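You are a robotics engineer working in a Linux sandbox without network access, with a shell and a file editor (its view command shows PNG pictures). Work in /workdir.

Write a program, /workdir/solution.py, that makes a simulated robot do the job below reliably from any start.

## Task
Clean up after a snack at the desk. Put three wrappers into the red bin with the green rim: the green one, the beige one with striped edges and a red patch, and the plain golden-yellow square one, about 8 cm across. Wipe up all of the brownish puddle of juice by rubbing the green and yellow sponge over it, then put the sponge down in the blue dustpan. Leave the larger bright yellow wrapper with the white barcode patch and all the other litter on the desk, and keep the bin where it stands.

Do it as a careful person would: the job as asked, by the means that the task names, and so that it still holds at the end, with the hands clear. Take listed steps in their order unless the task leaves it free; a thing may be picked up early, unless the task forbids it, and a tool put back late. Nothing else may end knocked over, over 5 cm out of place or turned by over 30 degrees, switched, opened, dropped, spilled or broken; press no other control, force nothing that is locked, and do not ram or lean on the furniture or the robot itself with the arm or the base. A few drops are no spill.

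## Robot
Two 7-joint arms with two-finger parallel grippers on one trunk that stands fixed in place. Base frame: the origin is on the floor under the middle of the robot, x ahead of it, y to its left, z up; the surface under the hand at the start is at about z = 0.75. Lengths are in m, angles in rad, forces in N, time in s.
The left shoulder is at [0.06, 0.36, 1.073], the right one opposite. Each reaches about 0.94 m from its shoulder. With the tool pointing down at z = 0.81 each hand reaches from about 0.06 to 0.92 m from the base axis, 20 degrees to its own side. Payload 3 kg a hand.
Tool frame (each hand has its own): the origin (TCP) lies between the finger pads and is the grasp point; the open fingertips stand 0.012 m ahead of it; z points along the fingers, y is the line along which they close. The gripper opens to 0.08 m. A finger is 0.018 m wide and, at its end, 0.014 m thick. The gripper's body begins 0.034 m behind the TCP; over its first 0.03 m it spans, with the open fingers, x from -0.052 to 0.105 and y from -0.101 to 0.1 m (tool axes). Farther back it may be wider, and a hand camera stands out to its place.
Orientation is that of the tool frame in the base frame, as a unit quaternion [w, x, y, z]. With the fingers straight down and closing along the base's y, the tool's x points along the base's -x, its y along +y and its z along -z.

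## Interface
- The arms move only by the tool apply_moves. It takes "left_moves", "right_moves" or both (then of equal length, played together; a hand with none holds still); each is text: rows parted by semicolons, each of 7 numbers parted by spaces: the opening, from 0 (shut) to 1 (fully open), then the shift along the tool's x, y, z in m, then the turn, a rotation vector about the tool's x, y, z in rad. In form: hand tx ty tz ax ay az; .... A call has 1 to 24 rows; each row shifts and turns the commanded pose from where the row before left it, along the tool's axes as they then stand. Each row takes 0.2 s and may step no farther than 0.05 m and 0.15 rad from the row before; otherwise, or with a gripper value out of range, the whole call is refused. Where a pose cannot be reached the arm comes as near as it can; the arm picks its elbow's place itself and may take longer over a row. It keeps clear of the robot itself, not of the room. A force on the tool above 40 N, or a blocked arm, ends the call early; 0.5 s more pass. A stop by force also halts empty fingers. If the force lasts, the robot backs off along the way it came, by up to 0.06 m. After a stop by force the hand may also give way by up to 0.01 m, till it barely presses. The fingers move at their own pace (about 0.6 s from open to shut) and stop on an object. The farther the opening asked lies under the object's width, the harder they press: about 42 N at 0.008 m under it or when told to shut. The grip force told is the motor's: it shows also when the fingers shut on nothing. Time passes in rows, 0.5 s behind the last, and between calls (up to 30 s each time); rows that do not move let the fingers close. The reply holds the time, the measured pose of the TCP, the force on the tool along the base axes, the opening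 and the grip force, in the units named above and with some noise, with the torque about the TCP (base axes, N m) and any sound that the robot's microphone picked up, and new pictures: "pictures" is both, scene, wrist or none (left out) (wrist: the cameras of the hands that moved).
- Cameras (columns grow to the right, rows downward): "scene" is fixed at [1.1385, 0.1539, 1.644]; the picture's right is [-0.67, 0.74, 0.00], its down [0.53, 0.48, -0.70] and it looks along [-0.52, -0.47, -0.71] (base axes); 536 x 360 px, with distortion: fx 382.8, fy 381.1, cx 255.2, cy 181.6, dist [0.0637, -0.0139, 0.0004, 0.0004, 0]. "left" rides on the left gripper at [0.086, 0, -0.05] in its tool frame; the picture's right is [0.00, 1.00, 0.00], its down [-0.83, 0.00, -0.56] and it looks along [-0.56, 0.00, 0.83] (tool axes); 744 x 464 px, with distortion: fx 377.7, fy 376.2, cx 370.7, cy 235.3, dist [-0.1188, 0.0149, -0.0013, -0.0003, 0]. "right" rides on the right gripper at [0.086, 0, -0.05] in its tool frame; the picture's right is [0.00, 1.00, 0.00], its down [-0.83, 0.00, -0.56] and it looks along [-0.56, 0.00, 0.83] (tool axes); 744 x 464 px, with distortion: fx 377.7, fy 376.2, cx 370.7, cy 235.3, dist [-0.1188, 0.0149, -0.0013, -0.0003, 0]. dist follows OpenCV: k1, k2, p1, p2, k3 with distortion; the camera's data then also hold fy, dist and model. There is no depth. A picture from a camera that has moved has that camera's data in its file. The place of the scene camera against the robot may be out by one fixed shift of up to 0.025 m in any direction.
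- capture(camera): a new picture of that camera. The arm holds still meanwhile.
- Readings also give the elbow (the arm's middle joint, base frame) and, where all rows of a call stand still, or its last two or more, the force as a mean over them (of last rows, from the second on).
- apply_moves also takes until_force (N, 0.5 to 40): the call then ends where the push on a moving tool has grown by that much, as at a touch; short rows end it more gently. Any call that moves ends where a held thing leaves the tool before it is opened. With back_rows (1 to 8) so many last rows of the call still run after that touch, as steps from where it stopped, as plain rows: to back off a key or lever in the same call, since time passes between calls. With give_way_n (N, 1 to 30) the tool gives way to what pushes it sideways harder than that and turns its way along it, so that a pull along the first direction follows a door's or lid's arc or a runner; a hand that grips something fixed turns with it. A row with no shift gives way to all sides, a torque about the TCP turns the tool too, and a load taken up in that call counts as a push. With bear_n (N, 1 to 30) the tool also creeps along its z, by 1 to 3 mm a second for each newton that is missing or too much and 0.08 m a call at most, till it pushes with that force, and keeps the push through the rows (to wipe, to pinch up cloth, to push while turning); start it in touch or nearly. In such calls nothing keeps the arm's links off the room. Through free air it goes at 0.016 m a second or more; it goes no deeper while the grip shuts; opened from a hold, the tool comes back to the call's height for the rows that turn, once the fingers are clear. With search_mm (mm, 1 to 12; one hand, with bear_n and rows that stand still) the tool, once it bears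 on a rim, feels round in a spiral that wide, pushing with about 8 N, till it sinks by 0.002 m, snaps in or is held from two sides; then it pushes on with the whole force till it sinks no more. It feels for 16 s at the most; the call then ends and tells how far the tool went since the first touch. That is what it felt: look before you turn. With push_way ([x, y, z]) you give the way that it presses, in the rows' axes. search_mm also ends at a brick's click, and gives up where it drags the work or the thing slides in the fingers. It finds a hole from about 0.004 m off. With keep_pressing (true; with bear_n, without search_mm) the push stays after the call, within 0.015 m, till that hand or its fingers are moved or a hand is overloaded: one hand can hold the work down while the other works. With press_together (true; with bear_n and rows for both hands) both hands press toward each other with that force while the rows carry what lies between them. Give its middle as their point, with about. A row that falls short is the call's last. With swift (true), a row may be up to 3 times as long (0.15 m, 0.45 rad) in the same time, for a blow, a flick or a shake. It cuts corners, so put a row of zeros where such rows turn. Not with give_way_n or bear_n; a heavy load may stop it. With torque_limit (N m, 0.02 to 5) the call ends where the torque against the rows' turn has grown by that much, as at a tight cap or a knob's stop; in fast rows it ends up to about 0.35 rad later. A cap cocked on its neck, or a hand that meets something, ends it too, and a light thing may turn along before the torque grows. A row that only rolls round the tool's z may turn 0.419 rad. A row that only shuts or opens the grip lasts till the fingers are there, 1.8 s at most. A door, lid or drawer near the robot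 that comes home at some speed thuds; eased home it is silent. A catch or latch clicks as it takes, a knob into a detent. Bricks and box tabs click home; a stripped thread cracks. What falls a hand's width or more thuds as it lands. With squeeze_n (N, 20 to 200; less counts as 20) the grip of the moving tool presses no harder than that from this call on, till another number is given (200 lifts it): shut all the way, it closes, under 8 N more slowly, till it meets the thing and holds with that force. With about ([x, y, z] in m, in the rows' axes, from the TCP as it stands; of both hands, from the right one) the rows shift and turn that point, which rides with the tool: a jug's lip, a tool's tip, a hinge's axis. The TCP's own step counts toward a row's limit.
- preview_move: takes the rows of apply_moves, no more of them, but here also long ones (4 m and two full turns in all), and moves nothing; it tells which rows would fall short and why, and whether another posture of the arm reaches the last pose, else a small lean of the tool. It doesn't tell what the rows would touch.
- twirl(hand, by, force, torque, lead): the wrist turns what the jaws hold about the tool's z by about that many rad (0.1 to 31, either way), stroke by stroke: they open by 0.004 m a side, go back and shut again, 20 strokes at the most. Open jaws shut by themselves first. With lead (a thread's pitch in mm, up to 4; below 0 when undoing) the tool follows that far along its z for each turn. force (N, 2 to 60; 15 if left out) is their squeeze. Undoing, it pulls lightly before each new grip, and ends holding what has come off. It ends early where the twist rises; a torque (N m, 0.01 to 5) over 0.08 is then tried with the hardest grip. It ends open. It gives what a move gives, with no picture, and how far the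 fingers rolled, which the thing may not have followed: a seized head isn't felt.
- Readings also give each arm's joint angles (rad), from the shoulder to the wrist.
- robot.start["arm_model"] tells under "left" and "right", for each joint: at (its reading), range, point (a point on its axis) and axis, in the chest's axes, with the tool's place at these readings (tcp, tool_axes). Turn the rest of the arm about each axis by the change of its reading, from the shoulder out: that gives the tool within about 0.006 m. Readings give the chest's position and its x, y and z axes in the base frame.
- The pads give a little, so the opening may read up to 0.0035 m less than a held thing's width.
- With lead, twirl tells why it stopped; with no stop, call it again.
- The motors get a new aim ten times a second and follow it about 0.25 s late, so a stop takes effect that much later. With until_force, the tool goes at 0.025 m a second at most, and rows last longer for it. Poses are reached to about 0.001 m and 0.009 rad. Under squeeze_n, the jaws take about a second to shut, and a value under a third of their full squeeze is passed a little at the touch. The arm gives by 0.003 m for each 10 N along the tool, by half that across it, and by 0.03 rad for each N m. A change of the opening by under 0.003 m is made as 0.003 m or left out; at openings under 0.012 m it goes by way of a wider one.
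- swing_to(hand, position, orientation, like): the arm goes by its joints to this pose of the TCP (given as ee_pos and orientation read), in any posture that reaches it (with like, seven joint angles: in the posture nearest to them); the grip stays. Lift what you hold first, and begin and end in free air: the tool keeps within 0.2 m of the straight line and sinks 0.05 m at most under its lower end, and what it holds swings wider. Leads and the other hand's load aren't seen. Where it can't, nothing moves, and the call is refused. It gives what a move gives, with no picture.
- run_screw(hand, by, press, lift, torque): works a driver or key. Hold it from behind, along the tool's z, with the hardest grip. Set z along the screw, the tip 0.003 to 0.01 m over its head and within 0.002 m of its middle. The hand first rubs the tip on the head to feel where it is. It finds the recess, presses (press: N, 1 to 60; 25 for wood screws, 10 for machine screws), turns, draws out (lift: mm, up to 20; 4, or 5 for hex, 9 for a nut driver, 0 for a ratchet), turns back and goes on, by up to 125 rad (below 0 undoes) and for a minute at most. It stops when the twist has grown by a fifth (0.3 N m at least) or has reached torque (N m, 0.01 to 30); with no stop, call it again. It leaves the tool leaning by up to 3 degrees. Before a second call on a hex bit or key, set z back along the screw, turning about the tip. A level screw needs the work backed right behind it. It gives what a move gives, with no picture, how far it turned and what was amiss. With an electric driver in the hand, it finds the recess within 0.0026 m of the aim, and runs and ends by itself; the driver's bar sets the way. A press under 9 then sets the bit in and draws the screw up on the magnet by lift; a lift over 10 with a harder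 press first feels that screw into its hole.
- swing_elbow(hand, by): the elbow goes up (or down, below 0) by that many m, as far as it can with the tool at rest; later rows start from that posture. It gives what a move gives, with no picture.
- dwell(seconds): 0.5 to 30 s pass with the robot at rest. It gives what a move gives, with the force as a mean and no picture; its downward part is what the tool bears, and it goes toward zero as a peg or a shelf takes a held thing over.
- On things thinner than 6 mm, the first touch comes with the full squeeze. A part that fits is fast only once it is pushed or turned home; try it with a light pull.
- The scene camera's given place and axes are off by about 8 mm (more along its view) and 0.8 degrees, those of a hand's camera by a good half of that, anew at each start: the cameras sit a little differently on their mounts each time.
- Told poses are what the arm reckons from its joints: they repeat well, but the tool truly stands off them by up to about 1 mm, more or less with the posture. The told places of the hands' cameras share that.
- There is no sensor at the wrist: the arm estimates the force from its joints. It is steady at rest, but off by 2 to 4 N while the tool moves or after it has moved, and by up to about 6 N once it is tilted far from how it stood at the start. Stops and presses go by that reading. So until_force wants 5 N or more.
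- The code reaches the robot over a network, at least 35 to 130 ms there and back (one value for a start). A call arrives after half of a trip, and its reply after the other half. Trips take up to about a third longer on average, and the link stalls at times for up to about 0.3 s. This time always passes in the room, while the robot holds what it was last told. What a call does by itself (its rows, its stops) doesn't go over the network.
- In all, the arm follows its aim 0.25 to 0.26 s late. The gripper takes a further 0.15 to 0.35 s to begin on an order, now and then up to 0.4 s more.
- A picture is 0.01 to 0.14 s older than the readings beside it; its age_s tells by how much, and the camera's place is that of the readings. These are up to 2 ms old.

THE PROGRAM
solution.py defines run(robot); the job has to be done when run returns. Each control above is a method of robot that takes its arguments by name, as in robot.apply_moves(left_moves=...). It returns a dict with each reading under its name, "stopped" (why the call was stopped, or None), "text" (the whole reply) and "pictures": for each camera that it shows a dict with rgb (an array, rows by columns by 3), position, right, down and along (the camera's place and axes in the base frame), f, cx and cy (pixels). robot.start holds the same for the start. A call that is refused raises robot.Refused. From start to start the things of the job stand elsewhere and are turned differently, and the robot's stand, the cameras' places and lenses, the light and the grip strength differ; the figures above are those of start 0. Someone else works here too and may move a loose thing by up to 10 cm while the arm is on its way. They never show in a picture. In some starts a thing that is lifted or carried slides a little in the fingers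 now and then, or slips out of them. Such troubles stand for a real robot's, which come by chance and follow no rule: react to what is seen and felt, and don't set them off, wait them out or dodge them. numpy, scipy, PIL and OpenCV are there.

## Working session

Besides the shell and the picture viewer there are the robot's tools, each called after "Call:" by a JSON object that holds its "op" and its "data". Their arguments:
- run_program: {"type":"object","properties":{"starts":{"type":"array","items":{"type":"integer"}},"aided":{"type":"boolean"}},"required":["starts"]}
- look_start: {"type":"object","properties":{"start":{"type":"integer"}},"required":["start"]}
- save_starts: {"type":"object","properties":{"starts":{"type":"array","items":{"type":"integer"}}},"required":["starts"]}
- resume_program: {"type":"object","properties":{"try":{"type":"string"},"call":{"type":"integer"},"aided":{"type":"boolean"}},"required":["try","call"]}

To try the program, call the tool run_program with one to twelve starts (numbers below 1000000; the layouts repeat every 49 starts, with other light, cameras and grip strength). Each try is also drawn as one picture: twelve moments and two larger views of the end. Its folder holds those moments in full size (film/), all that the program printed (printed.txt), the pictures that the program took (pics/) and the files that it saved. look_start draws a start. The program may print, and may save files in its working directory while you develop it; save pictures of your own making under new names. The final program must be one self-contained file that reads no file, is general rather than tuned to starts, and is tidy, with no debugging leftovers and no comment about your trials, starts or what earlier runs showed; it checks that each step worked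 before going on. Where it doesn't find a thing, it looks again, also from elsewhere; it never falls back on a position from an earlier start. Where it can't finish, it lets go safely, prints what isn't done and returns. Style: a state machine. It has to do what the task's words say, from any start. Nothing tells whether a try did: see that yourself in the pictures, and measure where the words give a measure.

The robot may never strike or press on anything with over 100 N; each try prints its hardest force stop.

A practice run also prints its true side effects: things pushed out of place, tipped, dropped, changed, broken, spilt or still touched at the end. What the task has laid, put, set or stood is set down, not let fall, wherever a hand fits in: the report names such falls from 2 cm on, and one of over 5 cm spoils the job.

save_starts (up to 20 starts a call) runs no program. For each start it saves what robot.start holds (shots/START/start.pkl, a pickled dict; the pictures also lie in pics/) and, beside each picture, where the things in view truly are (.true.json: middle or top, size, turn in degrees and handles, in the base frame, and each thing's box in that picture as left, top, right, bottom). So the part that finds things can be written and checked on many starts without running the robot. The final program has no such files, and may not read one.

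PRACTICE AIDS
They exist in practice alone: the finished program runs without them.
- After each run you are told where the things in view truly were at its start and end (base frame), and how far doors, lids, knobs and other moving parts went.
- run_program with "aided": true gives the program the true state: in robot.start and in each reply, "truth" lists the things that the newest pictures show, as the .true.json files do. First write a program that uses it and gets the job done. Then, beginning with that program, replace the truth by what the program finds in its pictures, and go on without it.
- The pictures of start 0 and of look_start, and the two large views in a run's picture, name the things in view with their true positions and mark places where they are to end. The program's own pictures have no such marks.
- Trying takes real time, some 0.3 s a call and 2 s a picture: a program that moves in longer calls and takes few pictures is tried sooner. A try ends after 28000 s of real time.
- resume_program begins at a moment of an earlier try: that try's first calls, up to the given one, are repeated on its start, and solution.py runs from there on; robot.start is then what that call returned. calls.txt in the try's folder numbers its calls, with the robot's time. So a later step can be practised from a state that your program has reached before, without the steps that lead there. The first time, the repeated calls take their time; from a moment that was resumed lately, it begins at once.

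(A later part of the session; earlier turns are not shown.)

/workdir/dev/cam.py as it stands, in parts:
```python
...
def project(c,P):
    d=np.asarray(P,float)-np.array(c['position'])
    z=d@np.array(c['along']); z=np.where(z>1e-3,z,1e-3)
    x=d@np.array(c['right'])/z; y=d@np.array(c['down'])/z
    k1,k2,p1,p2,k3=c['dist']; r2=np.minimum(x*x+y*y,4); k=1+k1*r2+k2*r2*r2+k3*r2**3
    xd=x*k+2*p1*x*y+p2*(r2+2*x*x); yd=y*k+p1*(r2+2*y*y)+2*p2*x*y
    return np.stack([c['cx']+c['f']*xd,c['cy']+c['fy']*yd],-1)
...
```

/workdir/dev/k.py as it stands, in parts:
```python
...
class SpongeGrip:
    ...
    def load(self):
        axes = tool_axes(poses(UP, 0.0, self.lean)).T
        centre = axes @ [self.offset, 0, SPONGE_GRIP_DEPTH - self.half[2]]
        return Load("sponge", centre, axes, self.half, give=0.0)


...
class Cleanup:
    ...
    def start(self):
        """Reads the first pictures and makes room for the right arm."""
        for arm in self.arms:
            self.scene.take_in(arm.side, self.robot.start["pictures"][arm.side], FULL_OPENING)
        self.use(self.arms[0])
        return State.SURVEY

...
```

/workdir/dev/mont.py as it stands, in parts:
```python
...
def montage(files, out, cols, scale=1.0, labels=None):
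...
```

```bash
cd /workdir; cat dev/p4_plan.py
```

```text
# ----------------------------------------------------------------------------------- planning

UNFIT = 100.0
LEAST_CLEARANCE = 0.003
PASSING_CLEARANCE = 0.010
HOP = 0.025
SPONGE_GRIP_DEPTH = 0.006


class Trouble(Exception):
    """A step did not work out."""


class OutOfReach(Trouble):
    """The arm has no clear pose or way to where it should go."""


@dataclass
class Plan:
    pose: np.ndarray
    cost: float
    values: dict


def placed(points, thing):
    """Points of a thing's own frame in the base frame; heights stay as they are."""
    return points @ turned(UP * thing.yaw).T + at_height(thing.centre, 0.0)


def chain(*points):
    return np.vstack([line(a, b) for a, b in zip(points, points[1:])])


def surface_points(name, thing):
    """Points on the outside of a thing that the arms have to keep off."""
    if name == "bin":
        wall = [(0.073 + 0.13 * h, DESK + h) for h in np.arange(0.02, 0.17, 0.024)]
        rim = [(BIN_RIM, BIN_TOP - 0.026), (BIN_RIM - 0.002, BIN_TOP - 0.007),
               (BIN_RIM - 0.012, BIN_TOP), (BIN_MOUTH, BIN_TOP - 0.007)]
        return np.vstack([ring(thing.centre, radius, z) for radius, z in wall + rim])
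    if name == "tumbler":
        wall = [(0.06, z) for z in np.arange(DESK + 0.04, CAP_HEIGHT + 0.01, 0.028)]
        return np.vstack([ring(thing.centre, radius, z, 0.02)
                          for radius, z in wall + [(0.035, CAP_HEIGHT + 0.04)]])
    if name == "rail":
        profile = [(0, -0.07), (0, -0.035), *np.linspace((0, 0), (0.12, 0.22), 7)]
        return placed(np.vstack([line((x, -0.6, RAIL_TOP + z), (x, 0.6, RAIL_TOP + z), 0.02)
                                 for x, z in profile]), thing)
    if name == "dustpan":
        (x, y), walls = PAN_HALF, []
        for top in (DESK + PAN_WALL, DESK + PAN_WALL / 2):
            walls.append(chain((-x, -y, DESK), (x - 0.028, -y, top), (x, -y, top), (x, y, top),
                               (x - 0.028, y, top), (-x, y, DESK)))
        top = DESK + PAN_WALL - 0.003
        handle = [line((x, side, top), (x + PAN_HANDLE, side, top)) for side in (-0.008, 0.008)]
        return placed(np.vstack(walls + handle), thing)
    if name == "sponge":
        x, y, top = thing.half * [1, 1, 2] + DESK * UP
        return placed(chain((x, y, top), (-x, y, top), (-x, -y, top), (x, -y, top), (x, y, top)),
                      thing)
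    if name == "large wrapper":
        edge = CHART[thing.mask & ~shrunk(thing.mask, CELL)][::4]
        return np.column_stack([edge, np.full(len(edge), DESK + 0.012)])
    return np.zeros((0, 3))


def obstacles(scene, but=None):
    return np.vstack([np.zeros((0, 3))] + [surface_points(name, thing)
                                           for name, thing in scene.things.items() if name != but])


def crowding(clearance, margin):
    """The cost of coming nearer to something than the margin."""
    return 3 * np.maximum(1 - clearance / margin, 0) ** 2


def unfit(excess):
    """A prohibitive cost wherever a bound is exceeded, sloping back towards that bound."""
    return np.where(excess > 0, UNFIT * (1 + 10 * excess), 0)


def covers(mask, places):
    cells = np.round((places[..., :2] - CHART_ORIGIN) / CELL).astype(int)
    cells = np.clip(cells, 0, np.array(mask.shape) - 1)
    return mask[cells[..., 0], cells[..., 1]]


def strain(arm, postures, shortfall):
    """The cost of joints near their limits and of poses out of reach."""
    slack = np.minimum(postures.angles - arm.kinematics.low, arm.kinematics.high - postures.angles)
    return 0.2 * crowding(slack, 0.3).sum(axis=1) + unfit(shortfall - 0.0015)


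@dataclass
class Berth:
    """The room that a hand wants from the points, also when it is `hop` higher."""
    points: np.ndarray
    margin: float
    opening: float = FULL_OPENING
    load: Load = None
    hop: float = 0.0

    def clearance(self, pose, postures=None):
        least = hand_clearance(pose, self.opening, self.points)
        if self.hop:
            above = hand_clearance(raised(pose, self.hop), self.opening, self.points)
            least = np.minimum(least, above)
        if self.load is not None:
            least = np.minimum(least, self.load.clearance(pose, self.points) + self.load.give)
        if postures is not None:
            least = np.minimum(least, link_clearance(postures, self.points))
        return least


def travelling(arm, scene, margin):
    """The berth of a hand as it is now, with whatever it holds."""
    return Berth(obstacles(scene, but=arm.load and arm.load.name), margin, arm.opening, arm.load)


def best_pose(arm, place, describe, berth, **ranges):
    """Searches the hand's yaw and the named ranges for the cheapest clear pose in reach.

    `describe(yaw, **values)` gives the poses and what they cost for the purpose at hand.
    """
    low, high = np.array([(arm.kinematics.low[6], arm.kinematics.high[6]), *ranges.values()]).T
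    scale = (high - low) * np.r_[0.4, np.ones(len(ranges))]
    tried = RANDOM.uniform(low, high, (1500, len(low)))
    tried[::2, 1:] = (tried[::2, 1:] + (low + high)[1:]) / 3
    for spread in (0.12, 0.07, 0.04, 0.02, 0.0):
        values = dict(zip(ranges, tried[:, 1:].T))
        pose, cost = describe(arm.kinematics.yaw_at(place, tried[:, 0]), **values)
        postures, shortfall = arm.kinematics.solve(pose)
        clearance = berth.clearance(pose, postures)
        cost = (cost + crowding(clearance, berth.margin) + unfit(LEAST_CLEARANCE - clearance)
                + strain(arm, postures, shortfall) + 0.12 * np.abs(pose[:, 3] - arm.pose[3]))
        elite = np.argsort(cost)[:20]
        offspring = np.tile(tried[elite], (15, 1))
        offspring += RANDOM.normal(0, spread, offspring.shape) * scale
        tried = np.clip(np.vstack([tried[elite], offspring]), low, high)
    best = elite[0]
    return Plan(pose[best], cost[best], {name: value[best] for name, value in values.items()})


def spans(start, end):
    """How far apart two poses are, with turns counted by how far they swing the hand's body."""
    return np.linalg.norm((end - start) * [1, 1, 1, 0.11, 0.2, 0.2], axis=-1)


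def detours(start, goal):
    """Poses beside and above the straight way."""
    offsets = [-0.12, -0.05, 0, 0.05, 0.12]
    share, turn, x, y, rise = combinations([0, 0.5, 1], [0, 1], offsets, offsets,
                                           [0.0, 0.06, 0.09, 0.16, 0.28])
    turn = np.where(share == 0.5, turn, share)
    vias = start + np.column_stack([share] * 3 + [turn] * 3) * (goal - start)
    top = max(start[2], goal[2])
    vias[:, :2] += np.column_stack([x, y])
    vias[:, 2] = np.where(rise > 0, top + rise - 0.06, vias[:, 2])
    vias = vias[(vias[:, 2] < max(1.2, top) + 0.001) & (vias[:, 2] > min(start[2], goal[2]) - 0.001)]
    return np.unique(vias, axis=0)


def route(arm, goal, berth):
    """The poses to pass on the way to the goal: straight there, or by one point aside or above."""
    start, ends = arm.pose, np.array([arm.pose, goal])
    postures, end_shortfall = arm.kinematics.solve(ends)
    end_clearance = berth.clearance(ends, postures)

    def judge(vias, samples, with_links):
        """The cost of each way, and by how much it comes nearer to things than it need."""
        share = np.linspace(0, 1, samples)[:, None]
        pose = np.concatenate([start + share * (vias[:, None] - start),
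                               goal + share * (vias[:, None] - goal)], axis=1).reshape(-1, 6)
        postures = None
        shortfall = np.linalg.norm(wrist_of(pose) - arm.kinematics.shoulder, axis=1) - WRIST_RANGE
        if with_links:
            postures, shortfall = arm.kinematics.solve(pose)
        clearance = berth.clearance(pose, postures)
        # Near a tight end the way may be as tight as that end.
        eased = np.min(end_clearance - 0.002
                       + 0.12 * np.maximum(spans(pose[:, None], ends) - 0.02, 0), axis=1)
        faults = (unfit(np.minimum(eased, PASSING_CLEARANCE) - clearance)
                  + unfit(shortfall - max(0.003, end_shortfall[0] + 0.001)))
        crowded = crowding(clearance, berth.margin).reshape(len(vias), 2, samples)
        lengths = np.stack([spans(start, vias), spans(vias, goal)], axis=1)
        climb = np.maximum(vias[:, 2] - ends[:, 2].max(), 0) * (berth.load is not None)
        cost = ((lengths * (1 + 3 * crowded.mean(axis=2))).sum(axis=1) + 3 * climb
                + 0.2 * crowded.max(axis=(1, 2)) + faults.reshape(len(vias), -1).max(axis=1))
        return cost, np.max(np.minimum(eased, berth.margin) - clearance)

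    cost, encroachment = judge(ends.mean(axis=0)[None], 24, True)
    if cost[0] < UNFIT and encroachment <= 0:
        return [goal]
    vias = detours(start, goal)
    for batch in np.split(np.argsort(judge(vias, 7, False)[0]), [25, 75, 150])[:3]:
        cost, _ = judge(vias[batch], 24, True)
        if cost.min() < UNFIT:
            return [vias[batch[cost.argmin()]], goal]
    raise OutOfReach("there is no clear way for the arm")


def plan_look(arm, scene, target, reach, slant=CAMERA_SLANT, tilt=0.0, swerve=0.0):
    """A pose that shows the target `slant` off the fingers' line, `tilt` off the vertical."""
    berth = travelling(arm, scene, 0.05)
    tall = berth.points[berth.points[:, 2] > target[2] + 0.07]

    def describe(yaw, ahead, aside, further):
        pose = poses(target, yaw, ahead, aside)
        sight = np.array([-np.sin(slant), 0, np.cos(slant)])
        pose = carrying(pose, CAMERA_PLACE + sight * (reach * further)[:, None], target)
        eye = pose[:, :3] + tool_axes(pose) @ CAMERA_PLACE
        off = np.arccos(np.clip((eye[:, 2] - target[2]) / (reach * further), -1, 1))
        facing = yaw - bearing(target - arm.kinematics.shoulder) - swerve
        hidden = crowding(segment_clearance(eye, target + 0 * eye, tall), 0.06)
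        return pose, (2 * (off - tilt) ** 2 + aside ** 2 + 0.5 * facing ** 2
                      + 4 * (further - 1) ** 2 + hidden)

    return best_pose(arm, target, describe, berth,
                     ahead=(-0.5, 0.6), aside=(-0.4, 0.4), further=(0.8, 1.3))


def plan_hover(arm, scene, pose):
    """A pose a hand's width over this one."""
    def describe(yaw, x, y, z):
        hover = pose + np.column_stack([x, y, z, np.zeros((len(x), 3))])
        return hover, (x ** 2 + y ** 2 + (z - 0.11) ** 2) / 0.06 ** 2

    return best_pose(arm, pose[:3], describe, travelling(arm, scene, 0.03),
                     x=(-0.07, 0.07), y=(-0.07, 0.07), z=(0.08, 0.14))


def plan_pinch(arm, scene, wrapper):
    """Both fingertips on the desk, on either side of the wrapper or on top of it."""
    inner = shrunk(wrapper.mask, 0.012)
    footing = scene.bare | grown(wrapper.mask, 0.016)

    def describe(yaw, lean, ahead, aside):
        spot = at_height(wrapper.centre, DESK + 0.002) + along(yaw, ahead, aside)
        tips = spot + along(yaw, 0.0, np.array([[-0.06], [-0.045], [0.045], [0.06]]))
        pose = carrying(poses(spot, yaw, lean), [0, 0, FINGERTIP],
                        spot + 0.008 * np.abs(lean)[:, None] * UP)
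        return pose, ((lean / 0.35) ** 2 + (ahead / 0.022) ** 2 + (aside / 0.014) ** 2
                      + 0.4 * (~covers(footing, tips)).sum(axis=0) + 5 * ~covers(inner, spot))

    return best_pose(arm, wrapper.centre, describe, Berth(obstacles(scene), 0.025, hop=HOP),
                     lean=(-0.52, 0.52), ahead=(-0.04, 0.04), aside=(-0.03, 0.03))


def plan_drop(arm, scene, held_at):
    """The fingers in the bin's mouth, as low as the hand's body allows."""
    mouth = scene.things["bin"].centre

    def describe(yaw, ahead, aside, x, y, z):
        place = mouth + np.column_stack([x, y, z])
        pose = carrying(poses(mouth, yaw, ahead, aside), held_at, place)
        return pose, ((ahead ** 2 + aside ** 2) / 0.6 ** 2 + (x ** 2 + y ** 2) / 0.018 ** 2
                      + 25 * (pose[:, 2] - mouth[2] + 0.02))

    return best_pose(arm, mouth, describe, Berth(obstacles(scene), 0.018),
                     ahead=(-0.9, 0.9), aside=(-0.4, 0.4), x=(-0.03, 0.03), y=(-0.03, 0.03),
                     z=(-0.04, 0.04))


@dataclass
class SpongeGrip:
    """The hand leans by `lean` over the level sponge, whose middle is `offset` ahead of the TCP."""
    half: np.ndarray
    lean: float
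    offset: float

    def pose(self, place, yaw, tilt=0.0, roll=0.0):
        """The hand's pose when the sponge rests on the level of `place`, its middle over it."""
        height = (2 * self.half[2] - SPONGE_GRIP_DEPTH + self.half[0] * np.abs(tilt)
                  - self.offset * tilt + self.half[1] * np.abs(roll) + 0 * yaw)
        return poses(place - along(yaw, self.offset) + UP * height[..., None], yaw,
                     self.lean + tilt, roll)

    def awkwardness(self):
        return (self.lean / 0.4) ** 2 + (self.offset / 0.022) ** 2

    def load(self):
        axes = tool_axes(poses(UP, 0.0, self.lean)).T
        centre = axes @ [self.offset, 0, SPONGE_GRIP_DEPTH - self.half[2]]
        return Load("sponge", centre, axes, self.half, give=0.0)


GRIP_LEANS = np.linspace(-0.48, 0.48, 7)
GRIP_OFFSETS = (-0.026, 0.026)


def plan_sponge_grip(arm, scene, sponge, stows):
    """The fingers across the sponge's width; `stows` tell how each of the leans suits the pan."""
    stow_costs = [min(stow.cost, 20) for stow in stows]
    stow_offsets = [stow.values["offset"] for stow in stows]

    def describe(yaw, lean, offset, roll):
        skew = wrapped(yaw - sponge.yaw, np.pi)
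        grip = SpongeGrip(sponge.half, lean, offset)
        position = grip.pose(at_height(sponge.centre, DESK), yaw - skew)[:, :3]
        shift = offset - np.interp(lean, GRIP_LEANS, stow_offsets)
        return poses(position, yaw, lean, roll), (
            np.interp(lean, GRIP_LEANS, stow_costs) - min(stow_costs) + (shift / 0.015) ** 2
            + (skew / 0.2) ** 2 + (roll / 0.15) ** 2 + unfit(np.abs(skew) - 0.36))

    berth = Berth(obstacles(scene, but="sponge"), 0.02, hop=HOP)
    return best_pose(arm, sponge.centre, describe, berth,
                     lean=GRIP_LEANS[[0, -1]], offset=GRIP_OFFSETS, roll=(-0.25, 0.25))


def pan_overhang(pan, centre, yaw, half):
    """How far a box with this middle and yaw reaches past the dustpan's walls or its lip."""
    inside = np.abs((centre - pan.centre) @ turned(UP * pan.yaw))[..., :2]
    cosine, sine = np.abs(np.cos(yaw - pan.yaw)), np.abs(np.sin(yaw - pan.yaw))
    extent = np.stack([half[0] * cosine + half[1] * sine, half[0] * sine + half[1] * cosine], -1)
    return (inside + extent - PAN_HALF).max(axis=-1)


def plan_stow(arm, scene, half, lean, offsets):
    """The sponge on the dustpan's floor, gripped at this lean and within this range of offsets."""
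    pan = scene.things["dustpan"]
    berth = Berth(obstacles(scene, but="sponge"), 0.012, 2 * half[1] + 0.012, hop=HOP)
    overhead = berth.points[berth.points[:, 2] > DESK + PAN_WALL + 0.002]

    def describe(yaw, x, y, tilt, roll, offset):
        held = SpongeGrip(half, lean, offset)
        place = placed(np.column_stack([x, y, 0 * x + DESK + PAN_FLOOR]), pan)
        overhang = pan_overhang(pan, place, yaw, half)
        shaft = box_clearance(place, turned(UP * yaw[:, None]),
                              [[-half, half + 0.1 * UP]], overhead)
        return held.pose(place, yaw, tilt, roll), (
            held.awkwardness() + (x ** 2 + y ** 2) / 0.035 ** 2 + (tilt / 0.15) ** 2
            + (roll / 0.12) ** 2 + crowding(-overhang, 0.016) + unfit(overhang + 0.002)
            + 0.2 * crowding(shaft, 0.012))

    return best_pose(arm, pan.centre, describe, berth, x=(-0.036, 0.036), y=(-0.05, 0.05),
                     tilt=(-0.25, 0.25), roll=(-0.15, 0.15), offset=offsets)


def wiping_radii(stain, yaw, half):
    """The radii of the oval on which the sponge's middle has to go to cover all of a stain."""
    cells = CHART[stain.mask][::5] - stain.centre[:2].astype(np.float32)
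    extent = np.stack([np.abs(heading(yaw + turn)[..., :2] @ cells.T).max(axis=-1)
                       for turn in (0, np.pi / 2)], axis=-1)
    return np.maximum(extent + 0.022 - half[:2], 0.018)


def plan_wipe(arm, scene, stain, grip):
    """The sponge on the middle of the stain, turned so that its rounds keep off other things."""
    points = obstacles(scene, but="sponge")
    middle = at_height(stain.centre, DESK)

    def describe(yaw):
        radii = wiping_radii(stain, yaw, grip.half)
        swept = np.min([grip.load().clearance(
            grip.pose(middle + along(yaw, *(radii * heading(angle)[:2]).T), yaw), points)
            for angle in np.arange(8) * np.pi / 4], axis=0)
        return grip.pose(middle, yaw), crowding(swept, 0.04) + 20 * radii.max(axis=1)

    return best_pose(arm, middle, describe, Berth(points, 0.05, arm.opening))


def plan_set_aside(arm, scene, taker, grip):
    """The load on bare desk, where the arm that is to take it next reaches well."""
    room = ndimage.distance_transform_edt(scene.bare_now()) * CELL
    berth = Berth(obstacles(scene, but=arm.load.name), 0.05, hop=HOP)
    here, shoulder = arm.pose[:3], taker.kinematics.shoulder

    def describe(yaw, x, y):
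        spot = at_height(here, DESK) + np.column_stack([x, y, 0 * x])
        pose = grip.pose(spot, yaw) if grip else poses(spot + 0.025 * UP, yaw)
        askew = wrapped(yaw - bearing(spot - shoulder), np.pi)
        return pose, (2 * np.hypot(x, y) + crowding(covers(room, spot), 0.07) + askew ** 2
                      + unfit(0.02 - covers(room, spot))
                      + (np.maximum(level_distance(spot, shoulder) - 0.6, 0) / 0.1) ** 2)

    return best_pose(arm, here, describe, berth, x=(-0.45, 0.45), y=(-0.45, 0.45))
```

```bash
cd /workdir; cat dev/p6_job.py
```

```text
# ---------------------------------------------------------------------------------------- job

# The colours by which each wrapper shows in the bin.
WRAPPERS = {"green wrapper": [GREEN], "beige wrapper": [BEIGE, TEAL, PALE],
            "golden wrapper": [YELLOW, BROWN]}
JOBS = {**{name: f"the {name} is not in the bin" for name in WRAPPERS},
        "puddle": "the puddle is not wiped up", "sponge": "the sponge is not in the dustpan"}
SEARCH_PLACES = np.array([[0.45, -0.15, DESK], [0.75, 0.00, DESK], [0.75, -0.55, DESK],
                          [0.70, 0.25, DESK], [0.40, -0.50, DESK], [0.35, 0.15, DESK]])
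SIDES = (0.0, 0.6, -0.6)
SLANT_PAST_LOAD = 0.23
MOST_SETBACKS = 6


class State(Enum):
    START = auto()
    SURVEY = auto()
    CHOOSE = auto()
    PINCH_WRAPPER = auto()
    DISCARD_WRAPPER = auto()
    CHECK_BIN = auto()
    TAKE_SPONGE = auto()
    WIPE = auto()
    CHECK_PUDDLE = auto()
    STOW_SPONGE = auto()
    CHECK_DUSTPAN = auto()
    SET_ASIDE = auto()
    RECOVER = auto()
    FINISH = auto()
    DONE = auto()


class Cleanup:
    """The state machine. Each state is the method of its name, which returns the next state."""

    def __init__(self, robot):
        self.robot = robot
        self.arms = [Arm(robot, "right"), Arm(robot, "left")]
        self.arm = self.taker = self.arms[1]
        self.scene = Scene()
        self.job, self.done, self.setbacks = None, set(), Counter()
        self.last_places = {}
        self.in_bin = None
        self.grip = self.stain = None

    def run(self):
        state = State.START
        while state is not State.DONE:
            try:
                state = getattr(self, state.name.lower())()
            except (Trouble, self.robot.Refused) as trouble:
                print(f"{state.name}: {trouble}")
                self.setbacks[self.job] += 1
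                state = self.after_trouble(state, trouble)
        for job, complaint in JOBS.items():
            if job not in self.done:
                print(f"Not done: {complaint}.")

    def after_trouble(self, state, trouble):
        if self.setbacks[self.job] > 2 * MOST_SETBACKS:
            return State.DONE if state is State.FINISH else State.FINISH
        stuck = isinstance(trouble, OutOfReach) and self.arm.load is not None
        return State.SET_ASIDE if stuck and state is not State.SET_ASIDE else State.RECOVER

    # Choosing an arm and moving it.

    def other(self, arm):
        return self.arms[arm is self.arms[0]]

    def nearer_arm(self, place):
        return min(self.arms, key=lambda arm: level_distance(place, arm.kinematics.shoulder))

    def best_arm(self, planner, preferred):
        """The preferred arm with its plan, unless the other arm's plan is much better."""
        plan = planner(preferred)
        if plan.cost > 4:
            alternative = planner(self.other(preferred))
            if alternative.cost + 4 < plan.cost:
                return self.other(preferred), alternative
        return preferred, plan

    def travel(self, pose):
        self.arm.travel(pose, travelling(self.arm, self.scene, 0.03))

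    def use(self, arm):
        """Only one arm is out over the desk at a time."""
        if arm is not self.arm:
            self.travel(self.arm.rest)
            self.arm = arm

    def go(self, plan, above=0.0):
        if plan.cost >= UNFIT:
            raise OutOfReach("no pose is both clear and in reach")
        self.travel(raised(plan.pose, above))

    # Looking.

    def look(self):
        arm = self.arm
        width = float(arm.read("gripper_width"))
        return self.scene.take_in(arm.side, arm.picture(), width, arm.load)

    def look_at(self, place, reach, side=0.0, **how):
        """Looks at a place, after each setback from another side."""
        if self.arm.load is not None:
            how["slant"] = SLANT_PAST_LOAD
        elif level_distance(place, self.arm.kinematics.shoulder) > 0.95:
            self.use(self.nearer_arm(place))
        swerve = side + SIDES[self.setbacks[self.job] % len(SIDES)]
        self.go(plan_look(self.arm, self.scene, place, reach, swerve=swerve, **how))
        return self.look()

    def forget(self, name, place=None):
        thing = self.scene.things.pop(name, None)
        if place is not None or thing is not None:
            self.last_places[name] = at_height(thing.centre if place is None else place, DESK)

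    def search(self, name):
        """The thing as last seen. If it is not known, looks where it was, then everywhere."""
        views = [(place, 0.45, 0.0) for place in SEARCH_PLACES]
        if name in self.last_places:
            views[:0] = [(self.last_places[name], 0.36, side) for side in (0.0, -0.8)]
        for place, reach, side in views:
            if name not in self.scene.things:
                with suppress(OutOfReach):
                    self.look_at(place, reach, side)
        return self.scene.things.get(name)

    def find(self, name):
        if self.search(name) is None:
            raise Trouble(f"the {name} is nowhere to be seen")
        return self.scene.things[name]

    def inspect(self, name, reach):
        """A fresh, close sighting of a thing."""
        for side in SIDES:
            if name not in self.last_places:
                self.find(name)
            self.forget(name)
            _, seen = self.look_at(self.last_places[name], reach, side)
            if name in seen and seen[name].whole:
                break
        return self.find(name)

    def confirm(self, name, reach):
        """Looks past the load whether a thing still stands where it was seen."""
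        for side in SIDES:
            if name in self.look_at(self.find(name).centre, reach, side)[1]:
                return
        raise OutOfReach(f"the {name} cannot be seen past the {self.arm.load.name}")

    def look_into_bin(self):
        view, _ = self.look_at(at_height(self.find("bin").centre, DESK + 0.12), 0.36)
        return bin_contents(view, self.find("bin").centre)

    # Handling.

    def approach(self, name, planner):
        """Hovers over a thing till a last look shows it where it was thought to be."""
        for _ in range(4):
            thing = self.find(name)
            arm, plan = self.best_arm(lambda arm: planner(arm, thing), self.taker)
            if plan.cost >= UNFIT:
                self.forget(name)
                raise Trouble(f"the {name} is out of reach")
            self.use(arm)
            self.go(plan_hover(arm, self.scene, plan.pose))
            self.forget(name)
            _, seen = self.look()
            if name in seen and level_distance(seen[name].centre, thing.centre) < 0.03:
                plan = planner(arm, seen[name])
                self.go(plan, above=HOP)
                return seen[name], plan
        raise Trouble(f"the {name} does not stay in sight")

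    def lift(self, load):
        self.forget(load.name)
        if not self.arm.holds():
            raise Trouble(f"the fingers missed the {load.name}")
        self.arm.load = load
        self.arm.hop(HOP)

    def put_down(self, plan, opening):
        """Lowers the load till it rests, lets go and leaves it."""
        if plan.cost < UNFIT:
            self.go(plan_hover(self.arm, self.scene, plan.pose))
        self.go(plan, above=HOP)
        if self.arm.touch_down(plan.pose, beyond=0.003) > 0.015:
            raise Trouble(f"the {self.arm.load.name} met something on its way down")
        self.forget(self.arm.load.name, self.arm.pose)
        self.arm.let_go(opening)
        self.arm.hop(HOP + 0.003)
        self.arm.opening = FULL_OPENING

    # The states.

    def start(self):
        """Reads the first pictures and makes room for the right arm."""
        for arm in self.arms:
            self.scene.take_in(arm.side, self.robot.start["pictures"][arm.side], FULL_OPENING)
        self.use(self.arms[0])
        return State.SURVEY

    def survey(self):
        """Looks at the bin and at what stands around and behind it."""
        self.look_at(self.find("bin").centre + 0.15 * heading(0.3), 0.5, tilt=0.7)
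        if self.in_bin is None:
            self.in_bin = self.look_into_bin()
        self.search("dustpan")
        return State.CHOOSE

    def choose(self):
        """Takes the first job that is still open. A wrapper seen on the desk is not in the bin."""
        load = self.arm.load
        if self.stain is None and load is None:
            self.done -= WRAPPERS.keys() & self.scene.things.keys()
        waiting = [job for job in JOBS
                   if job not in self.done and self.setbacks[job] < MOST_SETBACKS]
        if not waiting:
            return State.FINISH if load is None else State.SET_ASIDE
        self.job = waiting[0]
        if load is None:
            return State.PINCH_WRAPPER if self.job in WRAPPERS else State.TAKE_SPONGE
        if load.name in WRAPPERS:
            return State.DISCARD_WRAPPER if load.name == self.job else State.SET_ASIDE
        return State.WIPE if self.job == "puddle" else State.STOW_SPONGE

    def pinch_wrapper(self):
        """Presses both fingertips on the desk and gathers the wrapper between them."""
        if self.search(self.job) is None:
            return State.CHECK_BIN
        self.taker = self.nearer_arm(self.find("bin").centre)
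        wrapper, plan = self.approach(self.job,
                                      lambda arm, thing: plan_pinch(arm, self.scene, thing))
        if self.arm.touch_down(plan.pose, beyond=0.012) > 0.012:
            raise Trouble("the fingers met something on their way down")
        self.arm.set_fingers(0.0, bear_n=4, squeeze_n=20)
        if self.arm.read("gripper_width") > 0.012:
            raise Trouble("the fingers shut on something thick")
        middle = self.arm.rotation.T @ (wrapper.centre - self.arm.pose[:3])
        self.lift(Load(self.job, 0.7 * middle + [0, 0, 0.012], np.eye(3),
                       np.array([0.05, 0.04, 0.03]), give=0.01))
        return State.DISCARD_WRAPPER

    def discard_wrapper(self):
        """Lets the wrapper go inside the bin's mouth."""
        self.confirm("bin", 0.3)
        plan = plan_drop(self.arm, self.scene, self.arm.load.centre)
        self.go(plan, above=0.08)
        if self.arm.touch_down(plan.pose, beyond=0.0, force=12) > 0.01:
            raise Trouble("the hand met something over the bin")
        self.last_places[self.job] = at_height(plan.pose, DESK)
        self.arm.let_go()
        self.arm.hop(0.06)
        return State.CHECK_BIN

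    def check_bin(self):
        """The wrapper is in the bin if its colours show there or more of the floor is covered."""
        contents = self.look_into_bin()
        self.debug = np.round(contents * 1e4, 1).tolist()
        gain = contents - self.in_bin
        if self.job in self.scene.things:
            raise Trouble(f"the {self.job} lies beside the bin")
        if gain[WRAPPERS[self.job]].sum() < 0.0001 and gain[RED] + gain[UNSEEN] > -0.0006:
            raise Trouble(f"the {self.job} does not show in the bin")
        self.in_bin = contents
        self.done.add(self.job)
        return State.CHOOSE

    def take_sponge(self):
        """Grips the sponge in a way that will also let it be laid into the dustpan."""
        pan = self.inspect("dustpan", 0.38)
        if self.job == "puddle" and self.stain is None:
            self.inspect("puddle", 0.33)
        half = self.find("sponge").half
        self.taker = self.nearer_arm(pan.centre)
        stows = [plan_stow(self.taker, self.scene, half, lean, GRIP_OFFSETS) for lean in GRIP_LEANS]
        sponge, plan = self.approach(
            "sponge", lambda arm, thing: plan_sponge_grip(arm, self.scene, thing, stows))
        if self.arm.touch_down(plan.pose, beyond=0.0) > 0.005:
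            raise Trouble("the fingers met something on their way down")
        self.arm.set_fingers(1.05 * sponge.half[1], squeeze_n=200)
        self.grip = SpongeGrip(sponge.half, plan.values["lean"], plan.values["offset"])
        self.lift(self.grip.load())
        return State.CHOOSE

    def wipe(self):
        """Rubs in ovals with the sponge a little squashed, the fingertips clear of the desk."""
        stain = self.stain = self.find("puddle")
        plan = plan_wipe(self.arm, self.scene, stain, self.grip)
        self.go(plan, above=HOP)
        squash = 0.005 if self.setbacks[self.job] else 0.003
        if self.arm.touch_down(plan.pose, beyond=squash, force=12) > 0.012:
            raise Trouble("the sponge met something on its way down")
        yaw, angles = plan.pose[3], np.linspace(0, 4 * np.pi, MOST_ROWS + 1)[1:]
        radii = wiping_radii(stain, yaw, self.grip.half)
        middle = raised(plan.pose, max(self.arm.pose[2] - plan.pose[2] - 0.002, -squash))
        for way in (1, -1, 1, -1):
            path = np.tile(middle, (MOST_ROWS, 1))
            path[:, :3] += along(yaw, radii[0] * np.cos(angles), way * radii[1] * np.sin(angles))
            self.arm.follow(path)
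        self.arm.hop(HOP)
        return State.CHECK_PUDDLE

    def check_puddle(self):
        """Whatever film is left where the puddle was becomes the stain to wipe next."""
        stain = self.stain
        film, unseen = np.zeros_like(stain.mask), stain.mask
        for side in SIDES:
            view, _ = self.look_at(at_height(CHART[unseen].mean(axis=0), DESK), 0.19, side)
            more_film, hidden = juice_left(view, self.scene.desk_chart(view), stain)
            film, unseen = film | more_film, unseen & hidden
            if unseen.sum() < 0.1 * stain.mask.sum():
                break
        else:
            raise Trouble("the puddle's place cannot be seen")
        self.debug = (int(film.sum()), int(unseen.sum()), int(stain.mask.sum()))
        if film.any():
            middle = at_height(CHART[film].mean(axis=0), DESK)
            self.scene.things["puddle"] = Sighting(middle, 0.0, mask=film)
            raise Trouble("some juice is left")
        self.forget("puddle")
        self.done.add("puddle")
        return State.CHOOSE

    def stow_sponge(self):
        """Sets the sponge down on the dustpan's floor."""
        if self.arm is not self.taker:
            return State.SET_ASIDE
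        self.confirm("dustpan", 0.38)
        half, lean, offset = self.grip.half, self.grip.lean, self.grip.offset
        self.put_down(plan_stow(self.arm, self.scene, half, lean, (offset, offset)),
                      2 * half[1] + 0.012)
        return State.CHECK_DUSTPAN

    def check_dustpan(self):
        sponge = self.inspect("sponge", 0.34)
        if pan_overhang(self.find("dustpan"), sponge.centre, sponge.yaw, sponge.half) > 0.012:
            raise Trouble("the sponge is not within the dustpan")
        self.done.add("sponge")
        return State.CHOOSE

    def set_aside(self):
        """Lays the load on bare desk, to be taken anew by the arm that suits the next step."""
        self.setbacks[self.job] += 1
        grip = self.grip if self.arm.load.name == "sponge" else None
        self.put_down(plan_set_aside(self.arm, self.scene, self.taker, grip), FULL_OPENING)
        return State.SURVEY

    def recover(self):
        """Backs off upwards. A hand that has no load, or has lost it, opens and looks about."""
        arm = self.arm
        if arm.load is not None and arm.holds():
            arm.hop(0.015)
            return State.CHOOSE
        if arm.load is not None:
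            self.forget(arm.load.name, arm.pose)
        arm.let_go()
        arm.hop(0.015)
        return State.SURVEY

    def finish(self):
        """Leaves the hands empty and clear of the desk."""
        if self.arm.load is not None:
            with suppress(Trouble):
                self.set_aside()
            self.arm.let_go()
        self.travel(self.arm.rest)
        return State.DONE


def run(robot):
    Cleanup(robot).run()
```

```bash
cd /workdir; cat dev/looks.py dev/cam.py dev/mont.py dev/brief.sh; ls runs | head -80; ls runs/019_1479* ; nproc
```

```text
"""LOOK lines of a run with their picture files and state."""
import glob,re
def looks(run):
    L=open(run+'/log.txt').read().split('\n'); out=[]; state=''
    fs=sorted(f for f in glob.glob(run+'/pics/*.png') if not f.split('/')[-1].startswith('000'))
    k=0; last=''
    for i,l in enumerate(L):
        if re.match('[A-Z]',l): state=l
        if l.startswith('   #'): last=l
        if l.startswith('  LOOK') and not l.startswith('  LOOK #0 '):
            out.append(dict(file=fs[k],state=state,line=l,n=i+1,move=last)); k+=1
    return out
import json, cv2, numpy as np
def load(path):
    d=json.load(open(path.replace('.png','.json'))); d['rgb']=cv2.imread(path)[:,:,::-1].copy(); return d
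def project(c,P):
    d=np.asarray(P,float)-np.array(c['position'])
    z=d@np.array(c['along']); z=np.where(z>1e-3,z,1e-3)
    x=d@np.array(c['right'])/z; y=d@np.array(c['down'])/z
    k1,k2,p1,p2,k3=c['dist']; r2=np.minimum(x*x+y*y,4); k=1+k1*r2+k2*r2*r2+k3*r2**3
    xd=x*k+2*p1*x*y+p2*(r2+2*x*x); yd=y*k+p1*(r2+2*y*y)+2*p2*x*y
    return np.stack([c['cx']+c['f']*xd,c['cy']+c['fy']*yd],-1)
def patch(c,ctr,yaw,z,half=0.08,res=0.0004,grid=True):
    a=np.arange(-half,half,res); U,V=np.meshgrid(a,-a)
    P=np.stack([ctr[0]+U*np.cos(yaw)-V*np.sin(yaw),ctr[1]+U*np.sin(yaw)+V*np.cos(yaw),np.full_like(U,z)],-1)
    uv=project(c,P).astype(np.float32)
    im=cv2.remap(c['rgb'],uv[...,0],uv[...,1],cv2.INTER_CUBIC)[:,:,::-1].copy()
    if grid:
        n=len(a)
        for g in np.arange(-half,half,0.01):
            for h in np.arange(-half,half,0.01):
                cv2.circle(im,(int(round((g+half)/res)),int(round((h+half)/res))),1 if abs(g)+abs(h)>1e-6 else 3,(255,0,255),-1)
    return im
def rays(c,uv):
    K=np.array([[c['f'],0,c['cx']],[0,c['fy'],c['cy']],[0,0,1]])
    n=cv2.undistortPoints(np.array(uv,float).reshape(-1,1,2),K,np.array(c['dist'],float)).reshape(-1,2)
    d=n[:,:1]*np.array(c['right'])+n[:,1:]*np.array(c['down'])+np.array(c['along'])
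    return d/np.linalg.norm(d,axis=1,keepdims=True)
def tri(obs,axes=(0,1,2)):
    A=0;b=0
    for c,uv in obs:
        d=rays(c,[uv])[0][list(axes)]; d/=np.linalg.norm(d); M=np.eye(len(axes))-np.outer(d,d); A=A+M; b=b+M@np.array(c['position'])[list(axes)]
    return np.linalg.solve(A,b)
import sys, cv2, numpy as np
def montage(files, out, cols, scale=1.0, labels=None):
    ims=[]
    for i,f in enumerate(files):
        im=cv2.imread(f) if isinstance(f,str) else f.copy()
        if scale!=1: im=cv2.resize(im,None,fx=scale,fy=scale,interpolation=cv2.INTER_AREA if scale<1 else cv2.INTER_CUBIC)
        if labels: cv2.putText(im,str(labels[i]),(3,16),cv2.FONT_HERSHEY_SIMPLEX,0.55,(0,255,255),1,cv2.LINE_AA)
        ims.append(im)
    h=max(i.shape[0] for i in ims); w=max(i.shape[1] for i in ims)
    rows=(len(ims)+cols-1)//cols
    M=np.zeros((rows*h,cols*w,3),np.uint8)
    for k,im in enumerate(ims):
        r,c=divmod(k,cols); M[r*h:r*h+im.shape[0],c*w:c*w+im.shape[1]]=im
    cv2.imwrite(out,M)
#!/bin/bash
# usage: brief.sh 019
for s in /workdir/runs/$1_*; do echo "== $(basename $s) L$(( ${s##*start} % 49 )) $(tail -1 $s/printed.txt)"; python3 - $s/log.txt <<'P'
import sys,re
L=open(sys.argv[1]).read().split('\n')
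for i,l in enumerate(L):
    if l.startswith('!!'): print('  ',i+1,l[:150])
    elif 'TRUTH' in l and 'ring' not in l:
        v=[float(x) for x in re.findall(r'-?\d+\.\d+',l)]
        d=((v[0]-v[3])**2+(v[1]-v[4])**2)**.5
        if (d>0.025 and v[2]<0.87) or ('wrapper' not in l and 'sponge' not in l) or 'wafer' in l: print('  ',i+1,l.strip()[:110])
    elif 'passed its' in l or 'left the tool' in l or 'thud' in l and 'n2' not in l: print('  ',i+1,re.sub(r' q \[.*?\]','',l.strip())[:170])
    else:
        m=re.search(r'clr (-?\d+)/(-?\d+)/',l)
        if m and min(int(m[1]),int(m[2]))<0: print('  ',i+1,re.sub(r' q \[.*?\]','',l.strip())[:130])
P
done
002_start1
005_start0
006_start1
007_start11
008_start1
009_start4
010_start490
010_start491
010_start492
010_start493
010_start495
010_start496
010_start497
010_start498
010_start500
010_start502
010_start504
010_start506
015_start0
016_start0
017_start1000
017_start1001
017_start1008
017_start986
017_start988
017_start989
018_start989
019_start1471
019_start1476
019_start1477
019_start1479
019_start1484
019_start1490
019_start1491
019_start1492
019_start1497
019_start1498
019_start1512
019_start1515
2ls: cannot access 'runs/019_1479*': No such file or directory
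```

View /workdir/view/w.png

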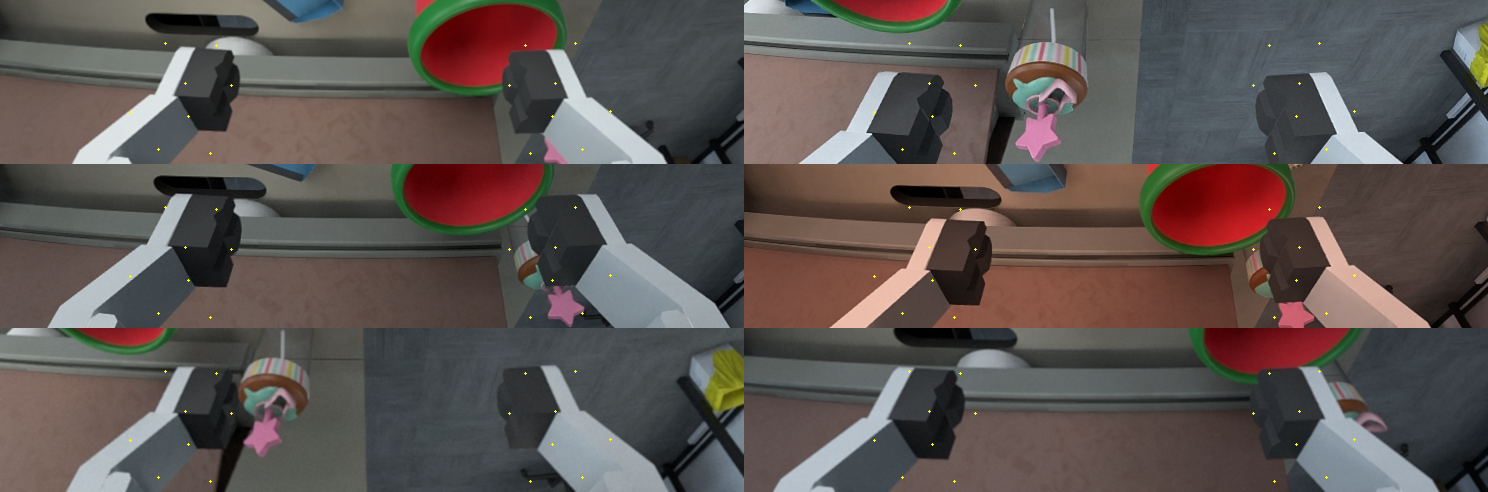

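```bash
cd /workdir; cat > /tmp/c1.py <<'E'
import sys; sys.path.insert(0,'dev')
import numpy as np, cv2, pickle
from mont import montage
import k
from cam import project
def face(pic, side, sgn, x=0.009, res=0.0001):
    # picture redrawn on the plane tool x = x; columns along |y|, rows along -z
    ys=np.arange(0.030,0.075,res); zs=np.arange(0.02,-0.03,-res)
    Y,Z=np.meshgrid(ys,zs); P=np.stack([0*Y+x,sgn*Y,Z],-1)
    s,c=np.sin(k.CAMERA_SLANT),np.cos(k.CAMERA_SLANT)
    cam=dict(pic); cam.update(position=k.CAMERA_PLACE,right=[0,1,0],down=[-c,0,-s],along=[-s,0,c])
    uv=project(cam,P).astype(np.float32)
    return cv2.remap(pic['rgb'],uv[...,0],uv[...,1],cv2.INTER_CUBIC)[:,:,::-1].copy()
if __name__=='__main__':
    ims=[]
    for s in (0,3,504):
        st=pickle.load(open(f'shots/{s}/start.pkl','rb'))
        for sgn in (-1,1):
            im=face(st['pictures']['right'],'right',sgn)
            for a in range(0,450,50):
                for b in range(0,500,50): cv2.circle(im,(a,b),1,(0,255,255),-1)
            ims.append(im)
        p=st['pictures']['right']; print(p['f'],p['cx'],p['cy'],p['dist'],st['right_gripper_width'])
        R=k.Rotation.from_quat(np.roll(st['right_orientation'],-1)).as_matrix()
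        print(R.T@(np.array(p['position'])-st['right_ee_pos']), R.T@p['along'], R.T@p['right'])
    montage(ims,'view/a.png',3)
E
python3 /tmp/c1.py
```

```text
377.7 370.7 235.3 [-0.1188  0.0149 -0.0013 -0.0003  0.    ] 0.08
[ 8.68013326e-02  5.27702834e-05 -5.00270514e-02] [-0.56375527  0.00140479  0.82597524] [ 1.99880241e-03  1.00000120e+00 -4.00002400e-04]
377.7 370.7 235.3 [-0.1188  0.0149 -0.0013 -0.0003  0.    ] 0.0801
[ 0.08620023 -0.00019977 -0.0500282 ] [-0.56315387 -0.00125387  0.82637449] [-1.00799798e-04  9.99999200e-01  1.39979840e-03]
377.7 370.7 235.3 [-0.1188  0.0149 -0.0013 -0.0003  0.    ] 0.08
[ 8.66998534e-02  2.67001466e-05 -4.97267001e-02] [-0.56395195  0.00092625  0.82577375] [ 1.40039840e-03  9.99999200e-01 -1.99199602e-04]
```

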